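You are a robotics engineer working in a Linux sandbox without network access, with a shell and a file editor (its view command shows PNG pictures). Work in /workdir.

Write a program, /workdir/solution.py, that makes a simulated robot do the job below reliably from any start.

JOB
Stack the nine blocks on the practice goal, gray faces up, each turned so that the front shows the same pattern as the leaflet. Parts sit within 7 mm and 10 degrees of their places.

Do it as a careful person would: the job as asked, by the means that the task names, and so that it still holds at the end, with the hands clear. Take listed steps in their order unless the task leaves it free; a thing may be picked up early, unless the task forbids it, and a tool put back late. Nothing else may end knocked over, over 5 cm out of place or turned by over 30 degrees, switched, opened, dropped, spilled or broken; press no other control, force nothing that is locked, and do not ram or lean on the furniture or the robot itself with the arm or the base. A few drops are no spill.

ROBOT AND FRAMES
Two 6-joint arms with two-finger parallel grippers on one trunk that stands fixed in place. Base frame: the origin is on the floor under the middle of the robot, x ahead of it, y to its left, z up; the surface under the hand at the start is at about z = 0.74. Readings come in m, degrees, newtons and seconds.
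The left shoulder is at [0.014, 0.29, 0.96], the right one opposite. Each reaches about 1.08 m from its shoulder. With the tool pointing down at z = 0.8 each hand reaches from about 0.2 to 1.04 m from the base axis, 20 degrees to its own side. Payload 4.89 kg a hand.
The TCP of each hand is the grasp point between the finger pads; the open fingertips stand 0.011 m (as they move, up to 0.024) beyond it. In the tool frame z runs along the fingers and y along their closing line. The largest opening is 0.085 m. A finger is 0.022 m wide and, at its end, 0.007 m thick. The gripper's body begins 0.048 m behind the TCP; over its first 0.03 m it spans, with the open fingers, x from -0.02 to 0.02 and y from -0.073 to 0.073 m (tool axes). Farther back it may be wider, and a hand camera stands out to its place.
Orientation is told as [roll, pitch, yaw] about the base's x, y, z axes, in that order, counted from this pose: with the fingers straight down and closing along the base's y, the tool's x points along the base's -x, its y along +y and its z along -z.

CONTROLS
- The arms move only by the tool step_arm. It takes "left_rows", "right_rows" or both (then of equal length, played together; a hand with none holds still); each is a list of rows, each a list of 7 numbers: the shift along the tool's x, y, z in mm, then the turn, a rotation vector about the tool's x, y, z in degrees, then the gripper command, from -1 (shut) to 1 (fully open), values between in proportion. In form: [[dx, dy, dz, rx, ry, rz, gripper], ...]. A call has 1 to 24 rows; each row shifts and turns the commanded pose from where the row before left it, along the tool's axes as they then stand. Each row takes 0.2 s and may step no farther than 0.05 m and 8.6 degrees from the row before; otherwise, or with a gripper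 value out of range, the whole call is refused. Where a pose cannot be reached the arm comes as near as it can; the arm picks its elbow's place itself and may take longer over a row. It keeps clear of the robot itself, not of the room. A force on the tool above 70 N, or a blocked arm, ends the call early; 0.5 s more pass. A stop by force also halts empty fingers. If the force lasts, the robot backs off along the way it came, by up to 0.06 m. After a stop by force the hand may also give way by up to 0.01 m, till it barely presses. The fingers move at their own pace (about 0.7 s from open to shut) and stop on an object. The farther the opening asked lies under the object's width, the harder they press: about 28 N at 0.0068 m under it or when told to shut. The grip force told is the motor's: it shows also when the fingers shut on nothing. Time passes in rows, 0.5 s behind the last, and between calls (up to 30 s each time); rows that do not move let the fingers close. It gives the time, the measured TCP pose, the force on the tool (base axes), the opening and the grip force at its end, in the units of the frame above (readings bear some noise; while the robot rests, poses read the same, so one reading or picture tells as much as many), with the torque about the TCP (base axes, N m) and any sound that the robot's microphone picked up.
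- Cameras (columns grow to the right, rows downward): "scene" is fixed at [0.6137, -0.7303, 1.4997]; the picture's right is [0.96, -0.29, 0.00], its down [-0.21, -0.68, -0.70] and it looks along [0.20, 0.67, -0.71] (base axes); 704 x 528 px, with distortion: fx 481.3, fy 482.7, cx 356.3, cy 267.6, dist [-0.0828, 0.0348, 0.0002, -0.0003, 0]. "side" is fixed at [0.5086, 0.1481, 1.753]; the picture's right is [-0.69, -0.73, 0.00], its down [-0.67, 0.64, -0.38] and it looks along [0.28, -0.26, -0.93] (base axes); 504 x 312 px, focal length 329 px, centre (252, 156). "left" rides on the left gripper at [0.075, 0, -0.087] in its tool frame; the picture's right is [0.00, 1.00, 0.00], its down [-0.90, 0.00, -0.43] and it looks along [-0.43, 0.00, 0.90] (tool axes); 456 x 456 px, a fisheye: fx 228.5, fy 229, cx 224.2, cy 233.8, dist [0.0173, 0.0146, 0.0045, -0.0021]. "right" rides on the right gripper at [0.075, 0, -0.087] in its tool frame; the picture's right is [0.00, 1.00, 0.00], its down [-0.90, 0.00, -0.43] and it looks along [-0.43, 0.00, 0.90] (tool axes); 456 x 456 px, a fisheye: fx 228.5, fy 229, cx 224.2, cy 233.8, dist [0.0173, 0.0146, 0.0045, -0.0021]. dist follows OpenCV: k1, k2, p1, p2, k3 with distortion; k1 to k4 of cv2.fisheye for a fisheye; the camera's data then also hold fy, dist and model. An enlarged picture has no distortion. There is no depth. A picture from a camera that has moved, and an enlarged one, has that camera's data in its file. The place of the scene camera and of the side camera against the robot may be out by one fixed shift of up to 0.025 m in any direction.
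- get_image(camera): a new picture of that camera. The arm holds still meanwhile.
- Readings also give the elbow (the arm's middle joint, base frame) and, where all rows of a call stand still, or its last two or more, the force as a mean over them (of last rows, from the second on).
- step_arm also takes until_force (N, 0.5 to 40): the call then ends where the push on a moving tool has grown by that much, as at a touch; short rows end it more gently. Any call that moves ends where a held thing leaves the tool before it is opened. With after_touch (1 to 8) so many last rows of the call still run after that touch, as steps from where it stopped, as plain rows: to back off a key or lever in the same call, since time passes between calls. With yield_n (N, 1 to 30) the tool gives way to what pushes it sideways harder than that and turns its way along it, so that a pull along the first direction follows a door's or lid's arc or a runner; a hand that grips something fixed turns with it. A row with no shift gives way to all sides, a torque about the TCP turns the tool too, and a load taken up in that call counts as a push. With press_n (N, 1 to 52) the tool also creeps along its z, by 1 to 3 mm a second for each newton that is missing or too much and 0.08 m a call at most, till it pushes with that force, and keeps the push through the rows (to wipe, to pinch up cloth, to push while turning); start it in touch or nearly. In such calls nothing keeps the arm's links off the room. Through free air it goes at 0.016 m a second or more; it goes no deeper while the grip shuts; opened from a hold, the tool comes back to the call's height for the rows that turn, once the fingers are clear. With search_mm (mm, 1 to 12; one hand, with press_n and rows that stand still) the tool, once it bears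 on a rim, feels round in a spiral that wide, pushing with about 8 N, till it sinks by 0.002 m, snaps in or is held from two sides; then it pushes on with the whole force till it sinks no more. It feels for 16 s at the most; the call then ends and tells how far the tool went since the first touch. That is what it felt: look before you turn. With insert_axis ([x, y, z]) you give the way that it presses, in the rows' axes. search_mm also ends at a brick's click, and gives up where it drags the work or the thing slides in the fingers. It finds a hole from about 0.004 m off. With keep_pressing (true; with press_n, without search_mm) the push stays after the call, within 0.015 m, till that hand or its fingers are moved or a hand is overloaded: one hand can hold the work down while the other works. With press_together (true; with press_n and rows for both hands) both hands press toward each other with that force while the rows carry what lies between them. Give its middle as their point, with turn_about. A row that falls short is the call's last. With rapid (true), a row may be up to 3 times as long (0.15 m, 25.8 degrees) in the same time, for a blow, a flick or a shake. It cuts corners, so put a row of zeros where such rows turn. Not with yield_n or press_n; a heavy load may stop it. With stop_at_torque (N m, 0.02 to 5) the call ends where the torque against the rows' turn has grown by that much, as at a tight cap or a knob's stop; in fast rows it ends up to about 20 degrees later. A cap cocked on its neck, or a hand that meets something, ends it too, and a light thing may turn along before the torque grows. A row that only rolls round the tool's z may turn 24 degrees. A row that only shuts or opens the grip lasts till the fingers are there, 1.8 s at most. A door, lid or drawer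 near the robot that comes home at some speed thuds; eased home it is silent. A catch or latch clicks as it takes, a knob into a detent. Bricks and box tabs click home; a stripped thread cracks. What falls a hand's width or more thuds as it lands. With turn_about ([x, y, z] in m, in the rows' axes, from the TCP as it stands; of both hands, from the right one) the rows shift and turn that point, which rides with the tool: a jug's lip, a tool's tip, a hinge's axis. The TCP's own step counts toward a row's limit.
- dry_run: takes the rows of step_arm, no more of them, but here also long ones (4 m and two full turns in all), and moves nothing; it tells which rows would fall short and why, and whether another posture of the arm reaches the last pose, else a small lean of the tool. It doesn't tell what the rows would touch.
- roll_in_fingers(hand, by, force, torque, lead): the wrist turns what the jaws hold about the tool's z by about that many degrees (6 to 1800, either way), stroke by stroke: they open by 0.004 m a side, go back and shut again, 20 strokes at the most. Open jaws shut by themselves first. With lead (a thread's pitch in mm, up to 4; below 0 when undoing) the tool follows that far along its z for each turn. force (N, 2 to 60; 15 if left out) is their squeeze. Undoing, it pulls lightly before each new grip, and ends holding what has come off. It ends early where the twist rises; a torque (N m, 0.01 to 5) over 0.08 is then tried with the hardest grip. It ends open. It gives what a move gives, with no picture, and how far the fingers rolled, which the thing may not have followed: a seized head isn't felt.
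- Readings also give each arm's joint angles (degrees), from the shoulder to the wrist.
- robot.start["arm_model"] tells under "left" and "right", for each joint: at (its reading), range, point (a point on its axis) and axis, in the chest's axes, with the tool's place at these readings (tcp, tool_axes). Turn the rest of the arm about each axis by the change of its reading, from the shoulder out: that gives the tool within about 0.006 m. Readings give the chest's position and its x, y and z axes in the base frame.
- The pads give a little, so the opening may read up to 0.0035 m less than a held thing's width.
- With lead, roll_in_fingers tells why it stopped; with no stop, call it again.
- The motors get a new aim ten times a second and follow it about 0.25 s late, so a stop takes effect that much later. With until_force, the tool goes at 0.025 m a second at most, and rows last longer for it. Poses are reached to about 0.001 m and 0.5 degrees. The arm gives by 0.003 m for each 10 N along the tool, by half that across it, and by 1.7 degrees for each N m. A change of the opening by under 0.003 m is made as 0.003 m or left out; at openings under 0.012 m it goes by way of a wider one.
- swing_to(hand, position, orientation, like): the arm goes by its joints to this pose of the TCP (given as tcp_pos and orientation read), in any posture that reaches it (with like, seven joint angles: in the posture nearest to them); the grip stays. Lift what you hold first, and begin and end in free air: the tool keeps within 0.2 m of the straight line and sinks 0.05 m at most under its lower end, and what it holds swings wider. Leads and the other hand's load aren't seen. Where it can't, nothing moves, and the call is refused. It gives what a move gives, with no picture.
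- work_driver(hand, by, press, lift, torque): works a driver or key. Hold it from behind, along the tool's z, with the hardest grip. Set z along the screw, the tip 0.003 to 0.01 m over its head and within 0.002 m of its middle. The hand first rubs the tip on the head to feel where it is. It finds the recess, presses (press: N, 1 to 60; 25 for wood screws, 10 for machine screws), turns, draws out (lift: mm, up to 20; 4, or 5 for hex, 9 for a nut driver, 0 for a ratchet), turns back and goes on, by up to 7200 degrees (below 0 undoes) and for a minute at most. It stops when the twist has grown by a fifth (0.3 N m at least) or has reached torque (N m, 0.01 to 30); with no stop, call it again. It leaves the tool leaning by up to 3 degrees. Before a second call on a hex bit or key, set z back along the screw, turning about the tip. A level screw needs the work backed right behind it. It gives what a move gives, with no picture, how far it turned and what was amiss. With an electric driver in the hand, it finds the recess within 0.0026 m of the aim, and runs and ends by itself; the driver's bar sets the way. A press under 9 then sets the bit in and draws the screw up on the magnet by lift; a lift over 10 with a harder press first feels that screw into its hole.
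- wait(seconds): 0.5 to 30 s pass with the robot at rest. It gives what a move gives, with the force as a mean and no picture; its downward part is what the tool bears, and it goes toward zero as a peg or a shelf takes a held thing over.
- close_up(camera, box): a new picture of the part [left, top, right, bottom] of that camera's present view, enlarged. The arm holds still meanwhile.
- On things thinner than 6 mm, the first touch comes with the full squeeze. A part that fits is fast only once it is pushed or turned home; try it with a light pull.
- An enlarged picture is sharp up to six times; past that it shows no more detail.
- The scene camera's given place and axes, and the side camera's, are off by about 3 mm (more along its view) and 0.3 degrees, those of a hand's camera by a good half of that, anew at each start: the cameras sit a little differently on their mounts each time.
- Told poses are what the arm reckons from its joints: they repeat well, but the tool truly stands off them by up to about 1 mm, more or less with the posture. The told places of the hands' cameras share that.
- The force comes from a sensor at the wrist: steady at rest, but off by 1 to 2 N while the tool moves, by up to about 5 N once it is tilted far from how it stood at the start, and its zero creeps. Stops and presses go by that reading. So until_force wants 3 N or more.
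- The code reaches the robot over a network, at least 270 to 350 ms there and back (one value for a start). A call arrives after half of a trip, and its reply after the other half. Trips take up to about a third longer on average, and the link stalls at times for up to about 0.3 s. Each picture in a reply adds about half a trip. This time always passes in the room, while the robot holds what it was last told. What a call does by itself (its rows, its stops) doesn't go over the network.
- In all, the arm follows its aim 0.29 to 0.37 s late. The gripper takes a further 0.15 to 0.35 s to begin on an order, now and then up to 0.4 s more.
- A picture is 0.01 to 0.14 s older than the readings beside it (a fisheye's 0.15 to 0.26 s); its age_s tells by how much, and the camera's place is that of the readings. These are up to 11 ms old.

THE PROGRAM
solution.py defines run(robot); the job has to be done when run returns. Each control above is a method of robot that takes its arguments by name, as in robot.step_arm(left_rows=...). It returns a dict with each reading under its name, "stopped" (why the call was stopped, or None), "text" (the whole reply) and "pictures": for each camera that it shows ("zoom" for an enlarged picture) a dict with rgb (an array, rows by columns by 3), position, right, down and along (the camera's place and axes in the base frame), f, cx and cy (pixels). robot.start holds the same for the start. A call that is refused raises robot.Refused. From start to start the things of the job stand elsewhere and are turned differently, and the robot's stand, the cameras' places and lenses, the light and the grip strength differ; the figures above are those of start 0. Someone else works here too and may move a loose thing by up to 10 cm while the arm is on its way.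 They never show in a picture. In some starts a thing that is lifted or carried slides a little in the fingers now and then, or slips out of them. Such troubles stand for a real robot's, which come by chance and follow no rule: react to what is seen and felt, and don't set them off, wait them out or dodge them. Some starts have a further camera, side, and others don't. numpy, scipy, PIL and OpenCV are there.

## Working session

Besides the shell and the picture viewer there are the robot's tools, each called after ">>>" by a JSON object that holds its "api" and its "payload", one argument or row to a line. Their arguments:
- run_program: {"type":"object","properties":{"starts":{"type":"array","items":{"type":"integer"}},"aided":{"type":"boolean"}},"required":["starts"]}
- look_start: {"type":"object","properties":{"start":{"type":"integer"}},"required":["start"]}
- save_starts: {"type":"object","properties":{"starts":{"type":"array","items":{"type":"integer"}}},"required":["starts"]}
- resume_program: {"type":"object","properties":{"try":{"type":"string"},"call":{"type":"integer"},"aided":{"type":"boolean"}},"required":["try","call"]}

Start 0 reads:
time_s: 0.0
left_tcp_pos: [0.5513, 0.1026, 1.0891]
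left_orientation: [0.0, 0.0, 0.0]
left_wrist_force: [0.0, 0.0, 0.0]
left_torque: [0.0, 0.0, 0.0]
left_width: 0.0853
left_finger_force: 0.0
left_joint angles: [19.6, 10.8, 0.0, 86.0, 96.8, 90.0, 19.6]
left_elbow: [0.1329, 0.3871, 1.3771]
right_tcp_pos: [0.6022, -0.3281, 1.0313]
right_orientation: [0.0, 0.0, 0.0]
right_wrist_force: [0.0, 0.0, 0.0]
right_torque: [0.0, 0.0, 0.0]
right_width: 0.0853
right_finger_force: 0.0
right_joint angles: [-4.5, 7.7, 0.0, 98.3, 105.9, 90.0, -4.4]
right_elbow: [0.1171, -0.4172, 1.381]
chest position: [0.0001, 0.0, 0.96]
chest axes: [[1.0, 0.0, 0.0], [0.0, 1.0, 0.0], [0.0, 0.0, 1.0]]
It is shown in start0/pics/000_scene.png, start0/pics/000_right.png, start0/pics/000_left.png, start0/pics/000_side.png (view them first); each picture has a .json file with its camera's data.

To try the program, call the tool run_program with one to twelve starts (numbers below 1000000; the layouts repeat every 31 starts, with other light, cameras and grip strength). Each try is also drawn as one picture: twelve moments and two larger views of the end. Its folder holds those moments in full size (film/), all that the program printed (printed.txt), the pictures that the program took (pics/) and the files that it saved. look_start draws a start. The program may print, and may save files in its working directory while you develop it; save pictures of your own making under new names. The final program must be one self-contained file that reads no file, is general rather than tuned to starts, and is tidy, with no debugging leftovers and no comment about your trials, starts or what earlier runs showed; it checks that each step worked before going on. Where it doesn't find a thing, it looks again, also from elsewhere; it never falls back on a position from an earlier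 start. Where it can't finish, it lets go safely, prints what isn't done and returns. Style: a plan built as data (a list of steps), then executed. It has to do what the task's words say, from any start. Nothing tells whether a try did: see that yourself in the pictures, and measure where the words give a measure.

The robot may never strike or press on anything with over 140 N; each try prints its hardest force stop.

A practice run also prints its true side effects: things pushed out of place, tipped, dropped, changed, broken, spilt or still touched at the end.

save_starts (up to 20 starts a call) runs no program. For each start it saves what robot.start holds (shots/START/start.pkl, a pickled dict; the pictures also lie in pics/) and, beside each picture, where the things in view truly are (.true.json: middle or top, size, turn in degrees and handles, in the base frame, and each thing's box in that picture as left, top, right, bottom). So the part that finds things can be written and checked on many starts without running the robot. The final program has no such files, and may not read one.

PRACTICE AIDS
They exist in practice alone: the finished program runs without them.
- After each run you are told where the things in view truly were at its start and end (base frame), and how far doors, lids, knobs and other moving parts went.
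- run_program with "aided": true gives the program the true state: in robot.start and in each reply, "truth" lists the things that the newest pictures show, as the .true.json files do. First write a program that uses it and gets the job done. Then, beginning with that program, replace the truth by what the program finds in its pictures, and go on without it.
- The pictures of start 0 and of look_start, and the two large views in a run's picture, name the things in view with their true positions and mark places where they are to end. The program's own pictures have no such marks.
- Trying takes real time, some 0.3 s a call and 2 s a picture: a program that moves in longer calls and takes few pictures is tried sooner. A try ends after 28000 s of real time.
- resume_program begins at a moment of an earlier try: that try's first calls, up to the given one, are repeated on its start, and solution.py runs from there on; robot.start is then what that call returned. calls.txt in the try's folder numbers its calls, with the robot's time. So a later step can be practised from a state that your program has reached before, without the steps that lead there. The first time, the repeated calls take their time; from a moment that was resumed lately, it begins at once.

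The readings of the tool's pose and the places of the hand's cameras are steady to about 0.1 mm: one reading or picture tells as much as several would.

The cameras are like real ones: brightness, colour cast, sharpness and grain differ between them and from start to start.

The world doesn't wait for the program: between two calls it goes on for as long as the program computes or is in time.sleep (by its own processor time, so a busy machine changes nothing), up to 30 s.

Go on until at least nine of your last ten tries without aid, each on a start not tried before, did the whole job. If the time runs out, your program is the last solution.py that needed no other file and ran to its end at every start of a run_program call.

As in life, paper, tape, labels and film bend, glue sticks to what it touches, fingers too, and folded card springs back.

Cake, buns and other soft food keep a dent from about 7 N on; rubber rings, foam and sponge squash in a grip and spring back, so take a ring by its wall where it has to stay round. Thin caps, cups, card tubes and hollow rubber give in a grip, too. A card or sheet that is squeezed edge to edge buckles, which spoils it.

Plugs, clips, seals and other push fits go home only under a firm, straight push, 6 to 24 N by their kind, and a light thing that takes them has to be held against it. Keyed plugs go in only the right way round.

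```bash
cd /workdir; ls -laR . | head -60; cat start0/pics/*.json
```

```text
.:
total 16
drwxr-xr-x  4 agent agent 4096 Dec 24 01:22 .
drwxr-xr-x 22 root  root  4096 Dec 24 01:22 ..
drwxr-xr-x  2 agent agent 4096 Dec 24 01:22 pics
drwxr-xr-x  3 agent agent 4096 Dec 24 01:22 start0

./pics:
total 8
drwxr-xr-x 2 agent agent 4096 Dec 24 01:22 .
drwxr-xr-x 4 agent agent 4096 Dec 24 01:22 ..

./start0:
total 12
drwxr-xr-x 3 agent agent 4096 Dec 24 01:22 .
drwxr-xr-x 4 agent agent 4096 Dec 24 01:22 ..
drwxr-xr-x 2 agent agent 4096 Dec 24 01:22 pics

./start0/pics:
total 1324
drwxr-xr-x 2 agent agent   4096 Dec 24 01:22 .
drwxr-xr-x 3 agent agent   4096 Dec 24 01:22 ..
-rw-r--r-- 1 agent agent    273 Jan  1  1970 000_left.json
-rw-r--r-- 1 agent agent 279266 Jan  1  1970 000_left.png
-rw-r--r-- 1 agent agent    273 Jan  1  1970 000_right.json
-rw-r--r-- 1 agent agent 284883 Jan  1  1970 000_right.png
-rw-r--r-- 1 agent agent    278 Jan  1  1970 000_scene.json
-rw-r--r-- 1 agent agent 463888 Jan  1  1970 000_scene.png
-rw-r--r-- 1 agent agent    197 Jan  1  1970 000_side.json
-rw-r--r-- 1 agent agent 293074 Jan  1  1970 000_side.png
{"position": [0.4758, 0.1032, 1.1756], "right": [-0.0013, 1.0, -0.0014], "down": [0.9023, 0.0017, 0.4312], "along": [0.4312, -0.0006, -0.9023], "f": 228.5, "cx": 224.2, "cy": 233.8, "fy": 229.0, "dist": [0.0173, 0.0146, 0.0045, -0.0021], "model": "fisheye", "age_s": 0.178}{"position": [0.5273, -0.3282, 1.118], "right": [-0.0006, 1.0, -0.0012], "down": [0.9026, 0.0011, 0.4304], "along": [0.4304, -0.0008, -0.9026], "f": 228.5, "cx": 224.2, "cy": 233.8, "fy": 229.0, "dist": [0.0173, 0.0146, 0.0045, -0.0021], "model": "fisheye", "age_s": 0.182}{"position": [0.6137, -0.7303, 1.4997], "right": [0.9576, -0.2881, 0.0], "down": [-0.2052, -0.6821, -0.7019],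 "along": [0.2022, 0.6722, -0.7123], "f": 481.3, "cx": 356.3, "cy": 267.6, "fy": 482.7, "dist": [-0.0828, 0.0348, 0.0002, -0.0003, 0], "model": "radial", "age_s": 0.119}{"position": [0.5086, 0.1481, 1.753], "right": [-0.6873, -0.7264, 0.0], "down": [-0.6722, 0.636, -0.3789], "along": [0.2752, -0.2604, -0.9254], "f": 329.2, "cx": 252.0, "cy": 156.0, "age_s": 0.121}
```

View /workdir/start0/pics/000_scene.png

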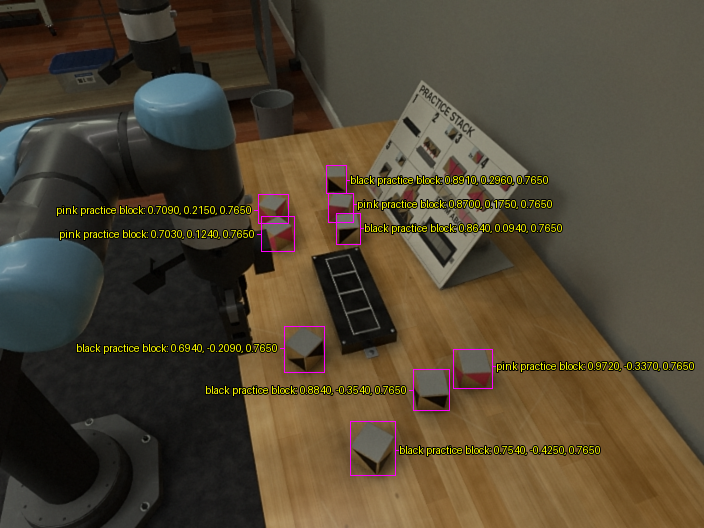

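View /workdir/start0/pics/000_right.png

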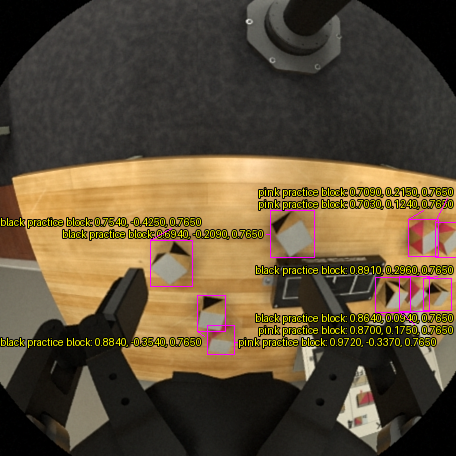

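View /workdir/start0/pics/000_left.png

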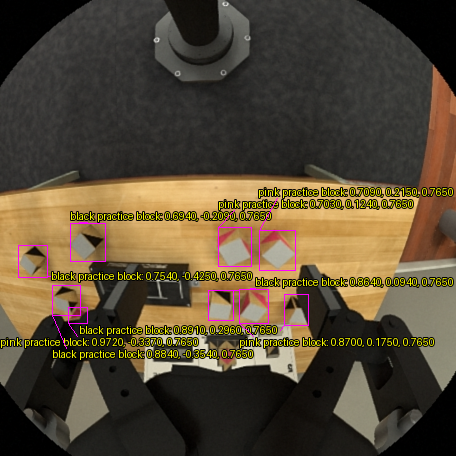

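View /workdir/start0/pics/000_side.png

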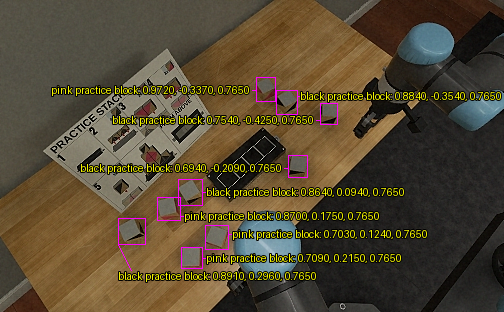

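>>> {"api": "save_starts", "payload": {
  "starts": [0,1,2,3,4,5,6,7,8,9,10,11,12,13,14,15]
}}

```text
shots/0: start.pkl, pics/000_scene.true.json, pics/000_right.true.json, pics/000_left.true.json, pics/000_side.true.json
shots/1: start.pkl, pics/000_scene.true.json, pics/000_right.true.json, pics/000_left.true.json, pics/000_side.true.json
shots/2: start.pkl, pics/000_scene.true.json, pics/000_right.true.json, pics/000_left.true.json, pics/000_side.true.json
shots/3: start.pkl, pics/000_scene.true.json, pics/000_right.true.json, pics/000_left.true.json, pics/000_side.true.json
shots/4: start.pkl, pics/000_scene.true.json, pics/000_right.true.json, pics/000_left.true.json, pics/000_side.true.json
shots/5: start.pkl, pics/000_scene.true.json, pics/000_right.true.json, pics/000_left.true.json, pics/000_side.true.json
shots/6: start.pkl, pics/000_scene.true.json, pics/000_right.true.json, pics/000_left.true.json, pics/000_side.true.json
shots/7: start.pkl, pics/000_scene.true.json, pics/000_right.true.json, pics/000_left.true.json, pics/000_side.true.json
shots/8: start.pkl, pics/000_scene.true.json, pics/000_right.true.json, pics/000_left.true.json, pics/000_side.true.json
shots/9: start.pkl, pics/000_scene.true.json, pics/000_right.true.json, pics/000_left.true.json, pics/000_side.true.json
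shots/10: start.pkl, pics/000_scene.true.json, pics/000_right.true.json, pics/000_left.true.json, pics/000_side.true.json
shots/11: start.pkl, pics/000_scene.true.json, pics/000_right.true.json, pics/000_left.true.json, pics/000_side.true.json
shots/12: start.pkl, pics/000_scene.true.json, pics/000_right.true.json, pics/000_left.true.json, pics/000_side.true.json
shots/13: start.pkl, pics/000_scene.true.json, pics/000_right.true.json, pics/000_left.true.json, pics/000_side.true.json
shots/14: start.pkl, pics/000_scene.true.json, pics/000_right.true.json, pics/000_left.true.json, pics/000_side.true.json
shots/15: start.pkl, pics/000_scene.true.json, pics/000_right.true.json, pics/000_left.true.json, pics/000_side.true.json
```

```bash
cd /workdir; nproc; free -g; python3 -c "
import cv2, numpy, scipy, PIL, sys; print(cv2.__version__, numpy.__version__, scipy.__version__, PIL.__version__, sys.version)"; pip list 2>/dev/null | head -50
```

```text
2
               total        used        free      shared  buff/cache   available
Mem:               3           0           3           0           0           3
Swap:              0           0           0
4.12.0 2.3.5 1.16.1 12.3.0 3.13.15 (main, Aug  5 2026, 12:25:43) [GCC 15.3.0]
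```

>>> {"api": "save_starts", "payload": {
  "starts": [16,17,18,19,20,21,22,23,24,25,26,27,28,29,30]
}}

```text
shots/16: start.pkl, pics/000_scene.true.json, pics/000_right.true.json, pics/000_left.true.json, pics/000_side.true.json
shots/17: start.pkl, pics/000_scene.true.json, pics/000_right.true.json, pics/000_left.true.json, pics/000_side.true.json
shots/18: start.pkl, pics/000_scene.true.json, pics/000_right.true.json, pics/000_left.true.json, pics/000_side.true.json
shots/19: start.pkl, pics/000_scene.true.json, pics/000_right.true.json, pics/000_left.true.json, pics/000_side.true.json
shots/20: start.pkl, pics/000_scene.true.json, pics/000_right.true.json, pics/000_left.true.json, pics/000_side.true.json
shots/21: start.pkl, pics/000_scene.true.json, pics/000_right.true.json, pics/000_left.true.json, pics/000_side.true.json
shots/22: start.pkl, pics/000_scene.true.json, pics/000_right.true.json, pics/000_left.true.json, pics/000_side.true.json
shots/23: start.pkl, pics/000_scene.true.json, pics/000_right.true.json, pics/000_left.true.json, pics/000_side.true.json
shots/24: start.pkl, pics/000_scene.true.json, pics/000_right.true.json, pics/000_left.true.json, pics/000_side.true.json
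shots/25: start.pkl, pics/000_scene.true.json, pics/000_right.true.json, pics/000_left.true.json, pics/000_side.true.json
shots/26: start.pkl, pics/000_scene.true.json, pics/000_right.true.json, pics/000_left.true.json, pics/000_side.true.json
shots/27: start.pkl, pics/000_scene.true.json, pics/000_right.true.json, pics/000_left.true.json, pics/000_side.true.json
shots/28: start.pkl, pics/000_scene.true.json, pics/000_right.true.json, pics/000_left.true.json, pics/000_side.true.json
shots/29: start.pkl, pics/000_scene.true.json, pics/000_right.true.json, pics/000_left.true.json, pics/000_side.true.json
shots/30: start.pkl, pics/000_scene.true.json, pics/000_right.true.json, pics/000_left.true.json, pics/000_side.true.json
```

```bash
cd /workdir; ls shots/0 shots/0/pics; cat shots/0/pics/000_scene.true.json; echo; python3 -c "
import pickle
d=pickle.load(open('shots/0/start.pkl','rb'))
for k,v in d.items():
    if k=='pictures':
        for c,p in v.items():
            print(c,{a:(b if a!='rgb' else b.shape) for a,b in p.items()})
    else: print(k,repr(v))
"
```

```text
shots/0:
pics
start.pkl

shots/0/pics:
000_left.json
000_left.png
000_left.true.json
000_right.json
000_right.png
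000_right.true.json
000_scene.json
000_scene.png
000_scene.true.json
000_side.json
000_side.png
000_side.true.json
{"time_s": 0.0, "things": [{"name": "black practice block", "centre": [0.891, 0.296, 0.765], "size": [0.051, 0.051, 0.051], "yaw": -103.0, "tilt": 0, "foot_top_z": [0.74, 0.791], "box": [326, 165, 346, 193]}, {"name": "black practice block", "centre": [0.694, -0.209, 0.765], "size": [0.051, 0.051, 0.051], "yaw": 36.0, "tilt": 0, "foot_top_z": [0.74, 0.791], "box": [284, 326, 324, 372]}, {"name": "black practice block", "centre": [0.754, -0.425, 0.765], "size": [0.051, 0.051, 0.051], "yaw": -49.0, "tilt": 0, "foot_top_z": [0.74, 0.791], "box": [350, 421, 395, 475]}, {"name": "black practice block", "centre": [0.864, 0.094, 0.765], "size": [0.051, 0.051, 0.051], "yaw": 170.0, "tilt": 0, "foot_top_z": [0.74, 0.791], "box": [336, 213, 360, 244]}, {"name": "pink practice block", "centre": [0.87, 0.175, 0.765], "size": [0.051, 0.051, 0.051], "yaw": 152.0, "tilt": 0, "foot_top_z": [0.74, 0.791], "box": [328, 193, 353, 222]}, {"name": "pink practice block", "centre": [0.703, 0.124, 0.765], "size": [0.051, 0.051, 0.051], "yaw": 28.0, "tilt": 0, "foot_top_z": [0.74, 0.791], "box": [261, 216, 294, 251]}, {"name": "pink practice block", "centre": [0.972, -0.337, 0.765], "size": [0.051, 0.051, 0.051], "yaw": -14.0, "tilt": 0, "foot_top_z": [0.74, 0.791], "box": [453, 349, 492, 388]}, {"name": "pink practice block", "centre": [0.709, 0.215, 0.765], "size": [0.051, 0.051, 0.051], "yaw": -132.0, "tilt": 0, "foot_top_z": [0.74, 0.791], "box": [258, 194, 288, 223]}, {"name": "black practice block", "centre": [0.884, -0.354, 0.765], "size": [0.051, 0.051, 0.051], "yaw": -13.0, "tilt": 0, "foot_top_z": [0.74, 0.791], "box": [413, 369, 449, 410]}]}
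stopped None
text 'time_s: 0.0\nleft_tcp_pos: [0.5513, 0.1026, 1.0891]\nleft_orientation: [0.0, 0.0, 0.0]\nleft_wrist_force: [0.0, 0.0, 0.0]\nleft_torque: [0.0, 0.0, 0.0]\nleft_width: 0.0853\nleft_finger_force: 0.0\nleft_joint angles: [19.6, 10.8, 0.0, 86.0, 96.8, 90.0, 19.6]\nleft_elbow: [0.1329, 0.3871, 1.3771]\nright_tcp_pos: [0.6022, -0.3281, 1.0313]\nright_orientation: [0.0, 0.0, 0.0]\nright_wrist_force: [0.0, 0.0, 0.0]\nright_torque: [0.0, 0.0, 0.0]\nright_width: 0.0853\nright_finger_force: 0.0\nright_joint angles: [-4.5, 7.7, 0.0, 98.3, 105.9, 90.0, -4.4]\nright_elbow: [0.1171, -0.4172, 1.381]\nchest position: [0.0001, 0.0, 0.96]\nchest axes: [[1.0, 0.0, 0.0], [0.0, 1.0, 0.0], [0.0, 0.0, 1.0]]'
time_s 0.0
left_tcp_pos [0.5513, 0.1026, 1.0891]
left_orientation [0.0, 0.0, 0.0]
left_wrist_force [0.0, 0.0, 0.0]
left_torque [0.0, 0.0, 0.0]
left_width 0.0853
left_finger_force 0.0
left_joint angles [19.6, 10.8, 0.0, 86.0, 96.8, 90.0, 19.6]
left_elbow [0.1329, 0.3871, 1.3771]
right_tcp_pos [0.6022, -0.3281, 1.0313]
right_orientation [0.0, 0.0, 0.0]
right_wrist_force [0.0, 0.0, 0.0]
right_torque [0.0, 0.0, 0.0]
right_width 0.0853
right_finger_force 0.0
right_joint angles [-4.5, 7.7, 0.0, 98.3, 105.9, 90.0, -4.4]
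right_elbow [0.1171, -0.4172, 1.381]
chest position [0.0001, 0.0, 0.96]
chest axes [[1.0, 0.0, 0.0], [0.0, 1.0, 0.0], [0.0, 0.0, 1.0]]
scene {'position': array([ 0.6137, -0.7303,  1.4997]), 'right': array([ 0.9576, -0.2881,  0.    ]), 'down': array([-0.2052, -0.6821, -0.7019]), 'along': array([ 0.2022,  0.6722, -0.7123]), 'f': 481.3, 'cx': 356.3, 'cy': 267.6, 'fy': 482.7, 'dist': array([-0.0828,  0.0348,  0.0002, -0.0003,  0.    ]), 'model': 'radial', 'age_s': 0.119, 'rgb': (528, 704, 3)}
right {'position': array([ 0.5273, -0.3282,  1.118 ]), 'right': array([-6.0e-04,  1.0e+00, -1.2e-03]), 'down': array([0.9026, 0.0011, 0.4304]), 'along': array([ 4.304e-01, -8.000e-04, -9.026e-01]), 'f': 228.5, 'cx': 224.2, 'cy': 233.8, 'fy': 229.0, 'dist': array([ 0.0173,  0.0146,  0.0045, -0.0021]), 'model': 'fisheye', 'age_s': 0.182, 'rgb': (456, 456, 3)}
left {'position': array([0.4758, 0.1032, 1.1756]), 'right': array([-0.0013,  1.    , -0.0014]), 'down': array([0.9023, 0.0017, 0.4312]), 'along': array([ 4.312e-01, -6.000e-04, -9.023e-01]), 'f': 228.5, 'cx': 224.2, 'cy': 233.8, 'fy': 229.0, 'dist': array([ 0.0173,  0.0146,  0.0045, -0.0021]), 'model': 'fisheye', 'age_s': 0.178, 'rgb': (456, 456, 3)}
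side {'position': array([0.5086, 0.1481, 1.753 ]), 'right': array([-0.6873, -0.7264,  0.    ]), 'down': array([-0.6722,  0.636 , -0.3789]), 'along': array([ 0.2752, -0.2604, -0.9254]), 'f': 329.2, 'cx': 252.0, 'cy': 156.0, 'age_s': 0.121, 'rgb': (312, 504, 3)}
arm_model {'left': {'at': [19.61, 10.83, 0.0, 85.95, 96.81, 89.97, 19.63], 'range': [[-170.0, 170.0], [-95.0, 112.0], [0.0, 0.0], [2.0, 164.0], [-66.0, 273.0], [-170.0, 170.0], [-175.0, 175.0]], 'point': [[0.06, 0.42, 0.0], [0.0137, 0.29, 0.0], [0.0137, 0.29, 0.0], [0.1329, 0.3866, 0.4174], [0.4996, 0.256, 0.3711], [0.457, 0.1363, 0.3711], [0.5512, 0.1027, 0.2711]], 'axis': [[0.0, 0.0, -1.0], [0.3356, 0.942, 0.0], [0.0, 0.0, 0.0], [0.3356, 0.942, 0.0], [-0.3356, -0.942, 0.0], [0.942, -0.3356, 0.0005], [-0.0002, 0.0007, 1.0]], 'slides': [False, False, False, False, False, False, False], 'tcp': [0.5512, 0.1026, 0.1291], 'tool_axes': [[-1.0, -0.0005, -0.0002], [-0.0005, 1.0, -0.0007], [0.0002, -0.0007, -1.0]]}, 'right': {'at': [-4.47, 7.68, 0.0, 98.28, 105.92, 90.02, -4.45], 'range': [[-170.0, 170.0], [-95.0, 112.0], [0.0, 0.0], [2.0, 164.0], [-66.0, 273.0], [-170.0, 170.0], [-175.0, 175.0]], 'point': [[0.06, -0.42, 0.0], [0.0708, -0.2824, 0.0], [0.0708, -0.2824, 0.0], [0.1172, -0.4175, 0.4212], [0.4929, -0.4468, 0.3134], [0.5028, -0.3202, 0.3134], [0.6025, -0.328, 0.2133]], 'axis': [[0.0, 0.0, 1.0], [0.0779, 0.997, 0.0], [0.0, 0.0, 0.0], [0.0779, 0.997, 0.0], [-0.0779, -0.997, 0.0], [-0.997, 0.0779, 0.0008], [-0.0008, -0.0003, -1.0]], 'slides': [False, False, False, False, False, False, False], 'tcp': [0.6023, -0.328, 0.0712], 'tool_axes': [[-1.0, 0.0004, 0.0008], [0.0004, 1.0, -0.0003], [-0.0008, -0.0003, -1.0]]}}
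```

```bash
cd /workdir; mkdir -p v; python3 -c "
import pickle, json, numpy as np, cv2
for s in range(31):
    d=pickle.load(open(f'shots/{s}/start.pkl','rb'))
    th={}
    for c in d['pictures']:
        for t in json.load(open(f'shots/{s}/pics/000_{c}.true.json'))['things']:
            th[(t['name'],tuple(t['centre']))]=t
    print(s, list(d['pictures']), d['left_tcp_pos'], d['right_tcp_pos'], d['chest position'], d['pictures']['scene']['position'], d['pictures']['scene']['rgb'].shape, d['pictures']['left']['rgb'].shape, d['pictures']['left']['f'])
    print('    ',' '.join(f\"{k[0][:1]}({k[1][0]:.2f},{k[1][1]:.2f},{k[1][2]:.3f})\" for k in sorted(th)), set(tuple(t['size']) for t in th.values()), set(t['tilt'] for t in th.values()), set(t['name'] for t in th.values()))
ims=[pickle.load(open(f'shots/{s}/start.pkl','rb'))['pictures']['scene']['rgb'] for s in range(12)]
for j in range(3):
  g=np.vstack([np.hstack(ims[j*4+i*2:j*4+i*2+2]) for i in range(2)])
  cv2.imwrite(f'v/sc{j}.png',g[:,:,::-1])
"
```

```text
0 ['scene', 'right', 'left', 'side'] [0.5513, 0.1026, 1.0891] [0.6022, -0.3281, 1.0313] [0.0001, 0.0, 0.96] [ 0.6137 -0.7303  1.4997] (528, 704, 3) (456, 456, 3) 228.5
     b(0.69,-0.21,0.765) b(0.75,-0.42,0.765) b(0.86,0.09,0.765) b(0.88,-0.35,0.765) b(0.89,0.30,0.765) p(0.70,0.12,0.765) p(0.71,0.21,0.765) p(0.87,0.17,0.765) p(0.97,-0.34,0.765) {(0.051, 0.051, 0.051)} {0} {'black practice block', 'pink practice block'}
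1 ['scene', 'right', 'left', 'side'] [0.5712, 0.2457, 1.0737] [0.6385, -0.2842, 1.0359] [-0.0, -0.0001, 0.9599] [0.5244 0.671  1.6662] (528, 704, 3) (456, 456, 3) 228.5
     b(0.64,-0.07,0.765) b(0.72,-0.15,0.765) b(0.74,0.46,0.765) b(0.82,0.26,0.765) b(0.83,-0.19,0.765) p(0.68,0.32,0.765) p(0.70,0.17,0.765) p(0.72,-0.28,0.765) p(0.91,0.36,0.765) {(0.051, 0.051, 0.051)} {0} {'black practice block', 'pink practice block'}
2 ['scene', 'right', 'left', 'side'] [0.6438, 0.287, 1.0517] [0.5737, -0.214, 1.0893] [-0.0001, -0.0001, 0.9602] [-0.1468  0.9445  2.051 ] (528, 704, 3) (456, 456, 3) 228.5
     b(0.68,-0.18,0.765) b(0.72,0.27,0.765) b(0.73,-0.28,0.765) b(0.84,-0.25,0.765) b(0.94,0.24,0.765) p(0.83,0.34,0.765) p(0.85,0.21,0.765) p(0.94,0.37,0.765) p(1.00,-0.35,0.765) {(0.051, 0.051, 0.051)} {0} {'black practice block', 'pink practice block'}
3 ['scene', 'right', 'left', 'side'] [0.5423, 0.2614, 1.002] [0.5958, -0.3378, 1.0278] [-0.0002, -0.0, 0.9601] [0.5213 0.6346 1.5294] (528, 704, 3) (456, 456, 3) 228.5
     b(0.68,-0.23,0.765) b(0.71,0.40,0.765) b(0.78,-0.16,0.765) b(0.83,-0.26,0.765) b(0.99,0.19,0.765) p(0.68,0.28,0.765) p(0.72,0.13,0.765) p(0.92,-0.32,0.765) p(0.98,0.33,0.765) {(0.051, 0.051, 0.051)} {0} {'black practice block', 'pink practice block'}
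4 ['scene', 'right', 'left', 'side'] [0.5372, 0.1595, 1.0687] [0.6746, -0.3231, 1.0035] [-0.0001, -0.0001, 0.9601] [0.5897 0.6503 1.6244] (528, 704, 3) (456, 456, 3) 228.5
     b(0.71,-0.24,0.765) b(0.77,-0.34,0.765) b(0.90,0.18,0.765) b(0.94,0.48,0.765) b(0.97,-0.18,0.765) p(0.75,0.17,0.765) p(0.75,0.03,0.765) p(0.90,-0.36,0.765) p(0.92,0.28,0.765) {(0.051, 0.051, 0.051)} {0} {'black practice block', 'pink practice block'}
5 ['scene', 'right', 'left', 'side'] [0.6041, 0.3048, 1.0855] [0.5958, -0.2529, 1.0051] [0.0001, 0.0, 0.9599] [0.4224 1.0563 1.6668] (528, 704, 3) (456, 456, 3) 228.5
     b(0.68,-0.09,0.765) b(0.74,-0.26,0.765) b(0.88,0.50,0.765) b(0.91,-0.18,0.765) b(0.92,0.18,0.765) p(0.69,0.14,0.765) p(0.81,0.31,0.765) p(0.88,-0.28,0.765) p(0.92,0.28,0.765) {(0.051, 0.051, 0.051)} {0} {'black practice block', 'pink practice block'}
6 ['scene', 'right', 'left', 'side'] [0.5123, 0.2276, 1.0404] [0.6846, -0.4184, 0.9974] [0.0, -0.0001, 0.9601] [0.583  0.6415 1.5862] (528, 704, 3) (456, 456, 3) 228.5
     b(0.67,-0.35,0.765) b(0.71,-0.19,0.765) b(0.72,0.40,0.765) b(0.78,-0.27,0.765) b(0.88,0.14,0.765) p(0.64,0.09,0.765) p(0.78,0.17,0.765) p(0.85,0.26,0.765) p(0.94,-0.25,0.765) {(0.051, 0.051, 0.051)} {0} {'black practice block', 'pink practice block'}
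7 ['scene', 'right', 'left', 'side'] [0.5537, 0.0825, 1.0536] [0.5273, -0.2979, 1.0085] [-0.0, -0.0001, 0.9599] [0.5515 0.6396 1.6234] (528, 704, 3) (456, 456, 3) 228.5
     b(0.71,-0.41,0.765) b(0.76,0.29,0.765) b(0.77,-0.27,0.765) b(0.91,0.10,0.765) b(0.93,-0.33,0.765) p(0.73,0.20,0.765) p(0.75,0.10,0.765) p(0.80,-0.46,0.765) p(0.90,0.21,0.765) {(0.051, 0.051, 0.051)} {0} {'black practice block', 'pink practice block'}
8 ['scene', 'right', 'left', 'side'] [0.6208, 0.2297, 1.083] [0.5682, -0.2656, 1.0089] [-0.0001, 0.0002, 0.96] [0.7045 0.6548 1.6241] (528, 704, 3) (456, 456, 3) 228.5
     b(0.71,0.40,0.765) b(0.73,-0.18,0.765) b(0.82,-0.35,0.765) b(0.88,0.25,0.765) b(0.90,-0.22,0.765) p(0.69,0.23,0.765) p(0.77,0.22,0.765) p(0.97,0.33,0.765) p(1.02,-0.29,0.765) {(0.051, 0.051, 0.051)} {0} {'black practice block', 'pink practice block'}
9 ['scene', 'right', 'left', 'side'] [0.5917, 0.123, 1.02] [0.6234, -0.3986, 0.9925] [0.0, 0.0002, 0.96] [0.9638 0.9159 1.7374] (528, 704, 3) (456, 456, 3) 228.5
     b(0.69,0.37,0.765) b(0.71,-0.38,0.765) b(0.72,-0.22,0.765) b(0.83,-0.32,0.765) b(0.85,0.18,0.765) p(0.66,0.10,0.765) p(0.70,0.27,0.765) p(0.83,0.26,0.765) p(0.88,-0.41,0.765) {(0.051, 0.051, 0.051)} {0} {'black practice block', 'pink practice block'}
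10 ['scene', 'right', 'left', 'side'] [0.5393, 0.1526, 1.0018] [0.5932, -0.3298, 1.0204] [0.0, -0.0002, 0.9601] [0.0159 1.3257 1.7741] (528, 704, 3) (456, 456, 3) 228.5
     b(0.65,-0.38,0.765) b(0.70,-0.26,0.765) b(0.82,0.17,0.765) b(0.86,0.42,0.765) b(0.89,-0.26,0.765) p(0.69,0.05,0.765) p(0.72,0.18,0.765) p(0.86,0.26,0.765) p(0.98,-0.31,0.765) {(0.051, 0.051, 0.051)} {0} {'black practice block', 'pink practice block'}
11 ['scene', 'right', 'left', 'side'] [0.656, 0.3338, 1.0134] [0.6882, -0.3586, 1.0749] [0.0001, 0.0, 0.9601] [ 0.7262 -0.5494  1.622 ] (528, 704, 3) (456, 456, 3) 228.5
     b(0.73,-0.13,0.765) b(0.81,-0.23,0.765) b(0.86,0.46,0.765) b(0.90,0.23,0.765) b(1.01,-0.15,0.765) p(0.72,0.31,0.765) p(0.81,0.24,0.765) p(0.90,0.33,0.765) p(0.97,-0.35,0.765) {(0.051, 0.051, 0.051)} {0} {'black practice block', 'pink practice block'}
12 ['scene', 'right', 'left', 'side'] [0.5478, 0.117, 1.0033] [0.6192, -0.5126, 1.0077] [0.0001, -0.0001, 0.9599] [0.5369 0.7744 1.8183] (528, 704, 3) (456, 456, 3) 228.5
     b(0.70,-0.45,0.765) b(0.76,-0.35,0.765) b(0.86,0.29,0.765) b(0.86,-0.40,0.765) b(0.96,0.06,0.765) p(0.73,0.08,0.765) p(0.86,-0.48,0.765) p(0.88,0.05,0.765) p(0.90,0.16,0.765) {(0.051, 0.051, 0.051)} {0} {'black practice block', 'pink practice block'}
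13 ['scene', 'right', 'left', 'side'] [0.6159, 0.29, 1.0719] [0.6735, -0.3368, 1.0516] [-0.0, 0.0, 0.9599] [0.7605 0.8433 1.3972] (528, 704, 3) (456, 456, 3) 228.5
     b(0.68,-0.23,0.765) b(0.74,-0.32,0.765) b(0.77,-0.19,0.765) b(0.78,0.42,0.765) b(0.87,0.18,0.765) p(0.71,0.19,0.765) p(0.72,0.26,0.765) p(0.87,0.25,0.765) p(0.89,-0.33,0.765) {(0.051, 0.051, 0.051)} {0} {'black practice block', 'pink practice block'}
14 ['scene', 'right', 'left', 'side'] [0.5524, 0.0947, 1.0247] [0.5954, -0.4942, 1.04] [-0.0002, -0.0001, 0.96] [ 0.5826 -0.7918  1.5443] (528, 704, 3) (456, 456, 3) 228.5
     b(0.66,-0.34,0.765) b(0.70,-0.48,0.765) b(0.91,0.24,0.765) b(0.92,0.06,0.765) b(0.95,-0.25,0.765) p(0.74,0.07,0.765) p(0.74,0.20,0.765) p(0.83,0.09,0.765) p(0.94,-0.51,0.765) {(0.051, 0.051, 0.051)} {0} {'black practice block', 'pink practice block'}
15 ['scene', 'right', 'left', 'side'] [0.61, 0.2211, 0.9879] [0.6438, -0.2814, 1.0579] [-0.0001, 0.0001, 0.9599] [ 0.0192 -0.7018  1.7278] (528, 704, 3) (456, 456, 3) 228.5
     b(0.70,-0.12,0.765) b(0.71,-0.35,0.765) b(0.81,-0.20,0.765) b(0.85,0.43,0.765) b(0.94,0.22,0.765) p(0.76,0.18,0.765) p(0.78,0.29,0.765) p(0.94,0.34,0.765) p(0.96,-0.34,0.765) {(0.051, 0.051, 0.051)} {0} {'black practice block', 'pink practice block'}
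16 ['scene', 'right', 'left', 'side'] [0.6574, 0.2983, 1.0184] [0.5928, -0.2295, 1.0831] [-0.0001, 0.0001, 0.96] [1.0438 0.5037 1.6412] (528, 704, 3) (456, 456, 3) 228.5
     b(0.64,-0.20,0.765) b(0.72,-0.34,0.765) b(0.78,-0.24,0.765) b(0.88,0.44,0.765) b(0.88,0.23,0.765) p(0.68,0.18,0.765) p(0.80,0.22,0.765) p(0.85,0.36,0.765) p(0.90,-0.33,0.765) {(0.051, 0.051, 0.051)} {0} {'black practice block', 'pink practice block'}
17 ['scene', 'right', 'left', 'side'] [0.7139, 0.3403, 1.0269] [0.5958, -0.2226, 1.0571] [0.0001, 0.0001, 0.96] [ 0.9981 -0.7427  1.4561] (528, 704, 3) (456, 456, 3) 228.5
     b(0.71,-0.40,0.765) b(0.73,-0.27,0.765) b(0.80,0.45,0.765) b(0.85,0.14,0.765) b(0.95,-0.16,0.765) l(1.05,0.29,0.873) p(0.63,0.07,0.765) p(0.76,0.18,0.765) p(0.82,-0.33,0.765) p(0.83,0.27,0.765) {(0.42, 0.193, 0.265), (0.051, 0.051, 0.051)} {0} {'black practice block', 'pink practice block', 'leaflet'}
18 ['scene', 'right', 'left', 'side'] [0.6478, 0.2091, 1.0292] [0.6248, -0.4415, 1.0288] [0.0, 0.0001, 0.9603] [ 0.8273 -0.8893  1.3809] (528, 704, 3) (456, 456, 3) 228.5
     b(0.67,-0.39,0.765) b(0.69,-0.49,0.765) b(0.74,0.27,0.765) b(0.78,-0.37,0.765) b(0.90,0.08,0.765) p(0.62,0.08,0.765) p(0.80,0.05,0.765) p(0.90,0.19,0.765) p(0.97,-0.36,0.765) {(0.051, 0.051, 0.051)} {0} {'black practice block', 'pink practice block'}
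19 ['scene', 'right', 'left', 'side'] [0.59, 0.1256, 1.0383] [0.5199, -0.3389, 1.0021] [-0.0002, -0.0001, 0.9601] [1.0097 0.5704 1.5201] (528, 704, 3) (456, 456, 3) 228.5
     b(0.66,-0.38,0.765) b(0.75,-0.29,0.765) b(0.80,0.30,0.765) b(0.85,0.13,0.765) b(0.89,-0.35,0.765) p(0.69,0.22,0.765) p(0.73,0.09,0.765) p(0.84,-0.44,0.765) p(0.91,0.24,0.765) {(0.051, 0.051, 0.051)} {0} {'black practice block', 'pink practice block'}
20 ['scene', 'right', 'left', 'side'] [0.5217, 0.204, 1.0433] [0.4854, -0.2797, 1.0685] [0.0001, -0.0002, 0.9599] [ 0.4994 -0.773   1.9396] (528, 704, 3) (456, 456, 3) 228.5
     b(0.65,-0.23,0.765) b(0.76,0.38,0.765) b(0.76,-0.41,0.765) b(0.85,-0.24,0.765) b(0.87,0.18,0.765) p(0.66,0.08,0.765) p(0.75,0.23,0.765) p(0.89,0.28,0.765) p(0.91,-0.40,0.765) {(0.051, 0.051, 0.051)} {0} {'black practice block', 'pink practice block'}
21 ['scene', 'right', 'left', 'side'] [0.5172, 0.216, 1.0778] [0.6198, -0.2383, 1.0066] [0.0001, -0.0001, 0.96] [0.5155 0.6747 1.5677] (528, 704, 3) (456, 456, 3) 228.5
     b(0.63,-0.15,0.765) b(0.75,-0.33,0.765) b(0.77,0.43,0.765) b(0.91,0.13,0.765) b(0.96,-0.20,0.765) p(0.68,0.10,0.765) p(0.76,0.25,0.765) p(0.84,-0.39,0.765) p(0.92,0.26,0.765) {(0.051, 0.051, 0.051)} {0} {'black practice block', 'pink practice block'}
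22 ['scene', 'right', 'left', 'side'] [0.5442, 0.134, 1.0838] [0.6615, -0.2844, 1.085] [-0.0, -0.0001, 0.96] [-0.1129 -0.8821  2.1059] (528, 704, 3) (456, 456, 3) 228.5
     b(0.64,-0.15,0.765) b(0.70,-0.29,0.765) b(0.82,-0.28,0.765) b(0.83,0.35,0.765) b(0.85,0.17,0.765) p(0.65,0.27,0.765) p(0.68,0.16,0.765) p(0.80,-0.39,0.765) p(0.84,0.26,0.765) {(0.051, 0.051, 0.051)} {0} {'black practice block', 'pink practice block'}
23 ['scene', 'right', 'left', 'side'] [0.5331, 0.1726, 1.0523] [0.522, -0.2039, 1.0536] [-0.0001, -0.0, 0.9601] [ 0.4386 -0.6728  1.9336] (528, 704, 3) (456, 456, 3) 228.5
     b(0.67,-0.19,0.765) b(0.69,-0.34,0.765) b(0.83,0.22,0.765) b(0.89,0.39,0.765) b(0.93,-0.20,0.765) p(0.64,0.08,0.765) p(0.68,0.17,0.765) p(0.82,-0.33,0.765) p(0.91,0.27,0.765) {(0.051, 0.051, 0.051)} {0} {'black practice block', 'pink practice block'}
24 ['scene', 'right', 'left', 'side'] [0.5486, 0.1152, 1.0352] [0.6143, -0.3027, 1.0734] [-0.0001, 0.0001, 0.9599] [0.4283 0.904  1.798 ] (528, 704, 3) (456, 456, 3) 228.5
     b(0.69,-0.24,0.765) b(0.81,-0.34,0.765) b(0.91,0.37,0.765) b(0.92,-0.29,0.765) b(1.01,0.06,0.765) p(0.73,0.15,0.765) p(0.80,0.28,0.765) p(0.87,0.17,0.765) p(1.00,-0.37,0.765) {(0.051, 0.051, 0.051)} {0} {'black practice block', 'pink practice block'}
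25 ['scene', 'right', 'left', 'side'] [0.6893, 0.2371, 0.9866] [0.5452, -0.2369, 1.0183] [-0.0, 0.0001, 0.96] [ 0.5543 -0.5425  1.6268] (528, 704, 3) (456, 456, 3) 228.5
     b(0.66,-0.26,0.765) b(0.73,-0.16,0.765) b(0.81,0.43,0.765) b(0.95,0.24,0.765) b(0.96,-0.10,0.765) p(0.64,0.15,0.765) p(0.66,0.26,0.765) p(0.83,0.19,0.765) p(0.89,-0.30,0.765) {(0.051, 0.051, 0.051)} {0} {'black practice block', 'pink practice block'}
26 ['scene', 'right', 'left', 'side'] [0.6296, 0.237, 1.0435] [0.6337, -0.3023, 1.0892] [-0.0002, -0.0, 0.9599] [ 0.595  -0.8642  1.4164] (528, 704, 3) (456, 456, 3) 228.5
     b(0.74,-0.18,0.765) b(0.76,-0.45,0.765) b(0.84,-0.31,0.765) b(0.86,0.29,0.765) b(0.93,0.12,0.765) p(0.70,0.11,0.765) p(0.72,0.03,0.765) p(0.92,0.20,0.765) p(1.02,-0.31,0.765) {(0.051, 0.051, 0.051)} {0} {'black practice block', 'pink practice block'}
27 ['scene', 'right', 'left', 'side'] [0.5471, 0.1236, 1.0711] [0.6087, -0.4131, 1.0826] [-0.0001, -0.0001, 0.96] [0.7247 0.7084 1.5922] (528, 704, 3) (456, 456, 3) 228.5
     b(0.68,-0.38,0.765) b(0.72,-0.21,0.765) b(0.73,0.41,0.765) b(0.82,-0.32,0.765) b(0.85,0.19,0.765) p(0.66,0.15,0.765) p(0.75,0.25,0.765) p(0.80,-0.43,0.765) p(0.87,0.29,0.765) {(0.051, 0.051, 0.051)} {0} {'black practice block', 'pink practice block'}
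28 ['scene', 'right', 'left', 'side'] [0.579, 0.2045, 1.0159] [0.6232, -0.3294, 1.0845] [0.0, 0.0, 0.96] [0.6445 0.7757 1.4414] (528, 704, 3) (456, 456, 3) 228.5
     b(0.65,-0.37,0.765) b(0.70,-0.28,0.765) b(0.79,0.33,0.765) b(0.85,0.12,0.765) b(0.95,-0.21,0.765) p(0.65,0.04,0.765) p(0.66,0.18,0.765) p(0.79,-0.41,0.765) p(0.90,0.23,0.765) {(0.051, 0.051, 0.051)} {0} {'black practice block', 'pink practice block'}
29 ['scene', 'right', 'left', 'side'] [0.5285, 0.186, 1.0517] [0.6101, -0.2474, 0.986] [0.0001, 0.0, 0.9599] [0.4914 0.7644 1.4813] (528, 704, 3) (456, 456, 3) 228.5
     b(0.71,-0.21,0.765) b(0.76,0.40,0.765) b(0.80,-0.36,0.765) b(0.85,-0.23,0.765) b(0.92,0.18,0.765) p(0.73,0.05,0.765) p(0.74,0.21,0.765) p(0.90,-0.44,0.765) p(0.93,0.29,0.765) {(0.051, 0.051, 0.051)} {0} {'black practice block', 'pink practice block'}
30 ['scene', 'right', 'left', 'side'] [0.536, 0.1641, 1.0347] [0.6177, -0.3915, 1.081] [-0.0002, 0.0001, 0.9601] [0.3924 0.9245 1.747 ] (528, 704, 3) (456, 456, 3) 228.5
     b(0.68,-0.22,0.765) b(0.77,-0.43,0.765) b(0.82,0.41,0.765) b(0.92,-0.29,0.765) b(0.94,0.23,0.765) p(0.69,0.08,0.765) p(0.75,0.29,0.765) p(0.76,-0.27,0.765) p(0.84,0.23,0.765) {(0.051, 0.051, 0.051)} {0} {'black practice block', 'pink practice block'}
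```

View /workdir/v/sc0.png

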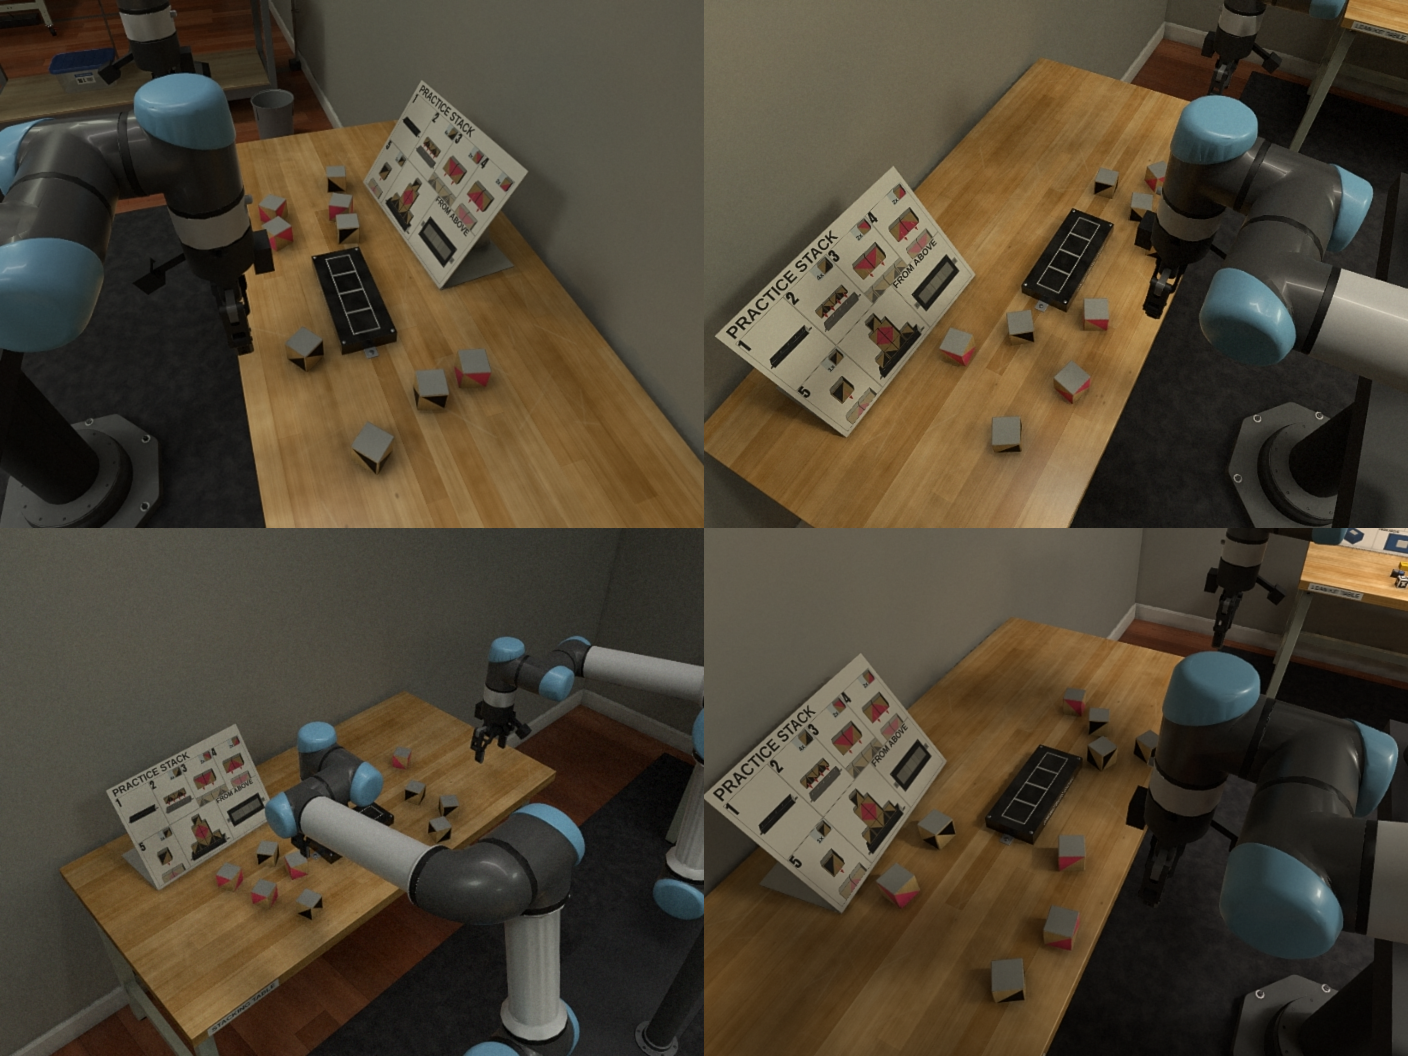

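View /workdir/v/sc1.png

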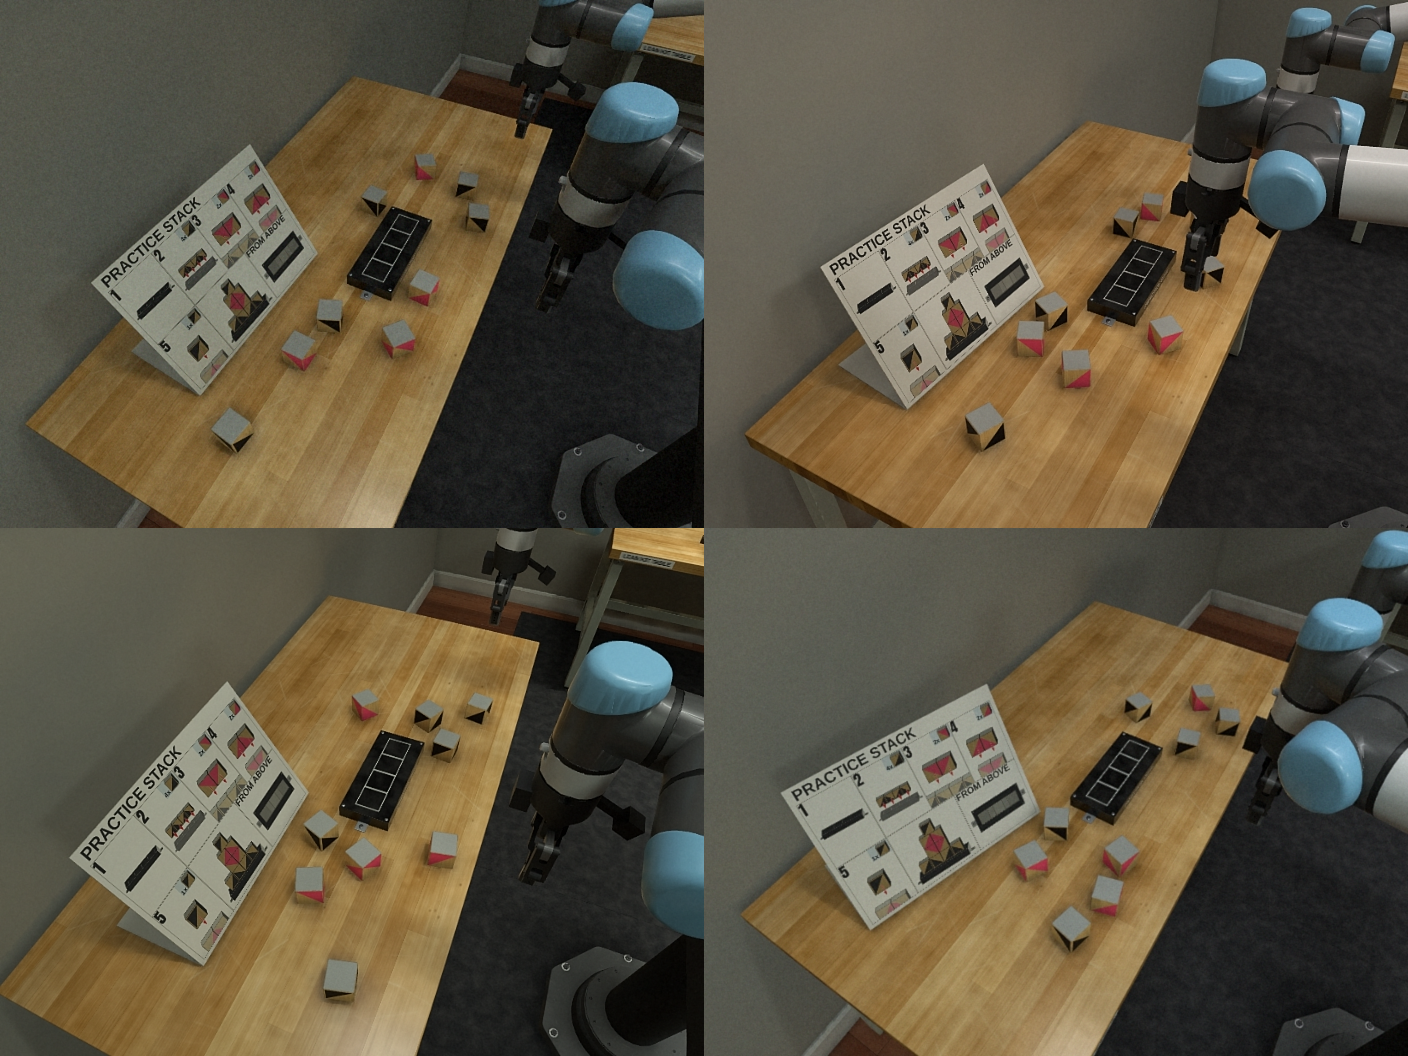

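```bash
cd /workdir; cat > solution.py <<'EOF'
import numpy as np, cv2, pickle
from scipy.spatial.transform import Rotation as Rot
R0=np.diag([-1.,1,-1])
def rot(rpy): return Rot.from_euler('xyz',rpy,degrees=True).as_matrix()@R0
def rows_to(p,R,q,S,g,step=0.04,turn=8.0):
    rv=Rot.from_matrix(R.T@S).as_rotvec(degrees=True)
    n=int(max(1,np.ceil(np.linalg.norm(q-p)/step),np.ceil(np.linalg.norm(rv)/turn)))
    out=[]
    for i in range(n):
        Ri=R@Rot.from_rotvec(rv*i/n,degrees=True).as_matrix()
        out.append([*map(float,Ri.T@(q-p)/n*1000),*map(float,rv/n),g])
    return out
def run(robot):
    st=robot.start; log=[]
    def go(h,q,rpy,g=1):
        nonlocal st
        r=rows_to(np.array(st[h+'_tcp_pos']),rot(st[h+'_orientation']),np.array(q),rot(rpy),g)
        st=robot.step_arm(**{h+'_rows':r}); print(st['text'],list(st['pictures']),[k for k in st]); log.append(st)
    def pic(c,box=None):
        r=robot.get_image(camera=c) if box is None else robot.close_up(camera=c,box=box)
        print(r['text'],{k:{a:(b if a!='rgb' else b.shape) for a,b in p.items()} for k,p in r['pictures'].items()},list(r)); log.append(r)
    pic('scene',[360,75,540,295])
    go('left',[0.85,0.15,1.08],[0,-35,0])
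    pic('left')
    pic('left',[80,40,380,340])
    go('left',[0.75,0.25,1.0],[0,0,0])
    pic('left')
    go('right',[0.72,-0.1,0.95],[0,-10,0])
    pic('right')
    pic('right',[100,100,356,356])
    print(robot.dry_run(right_rows=[[-400,0,0,0,0,0,1]]))
    print(robot.dry_run(right_rows=[[0,0,0,0,0,170,1],[0,0,0,0,0,60,1]]))
    go('right',[0.82,-0.1,0.95],[0,0,0])
    pic('right')
    pickle.dump(log,open('log.pkl','wb'))
EOF
```

```text
(no output)
```

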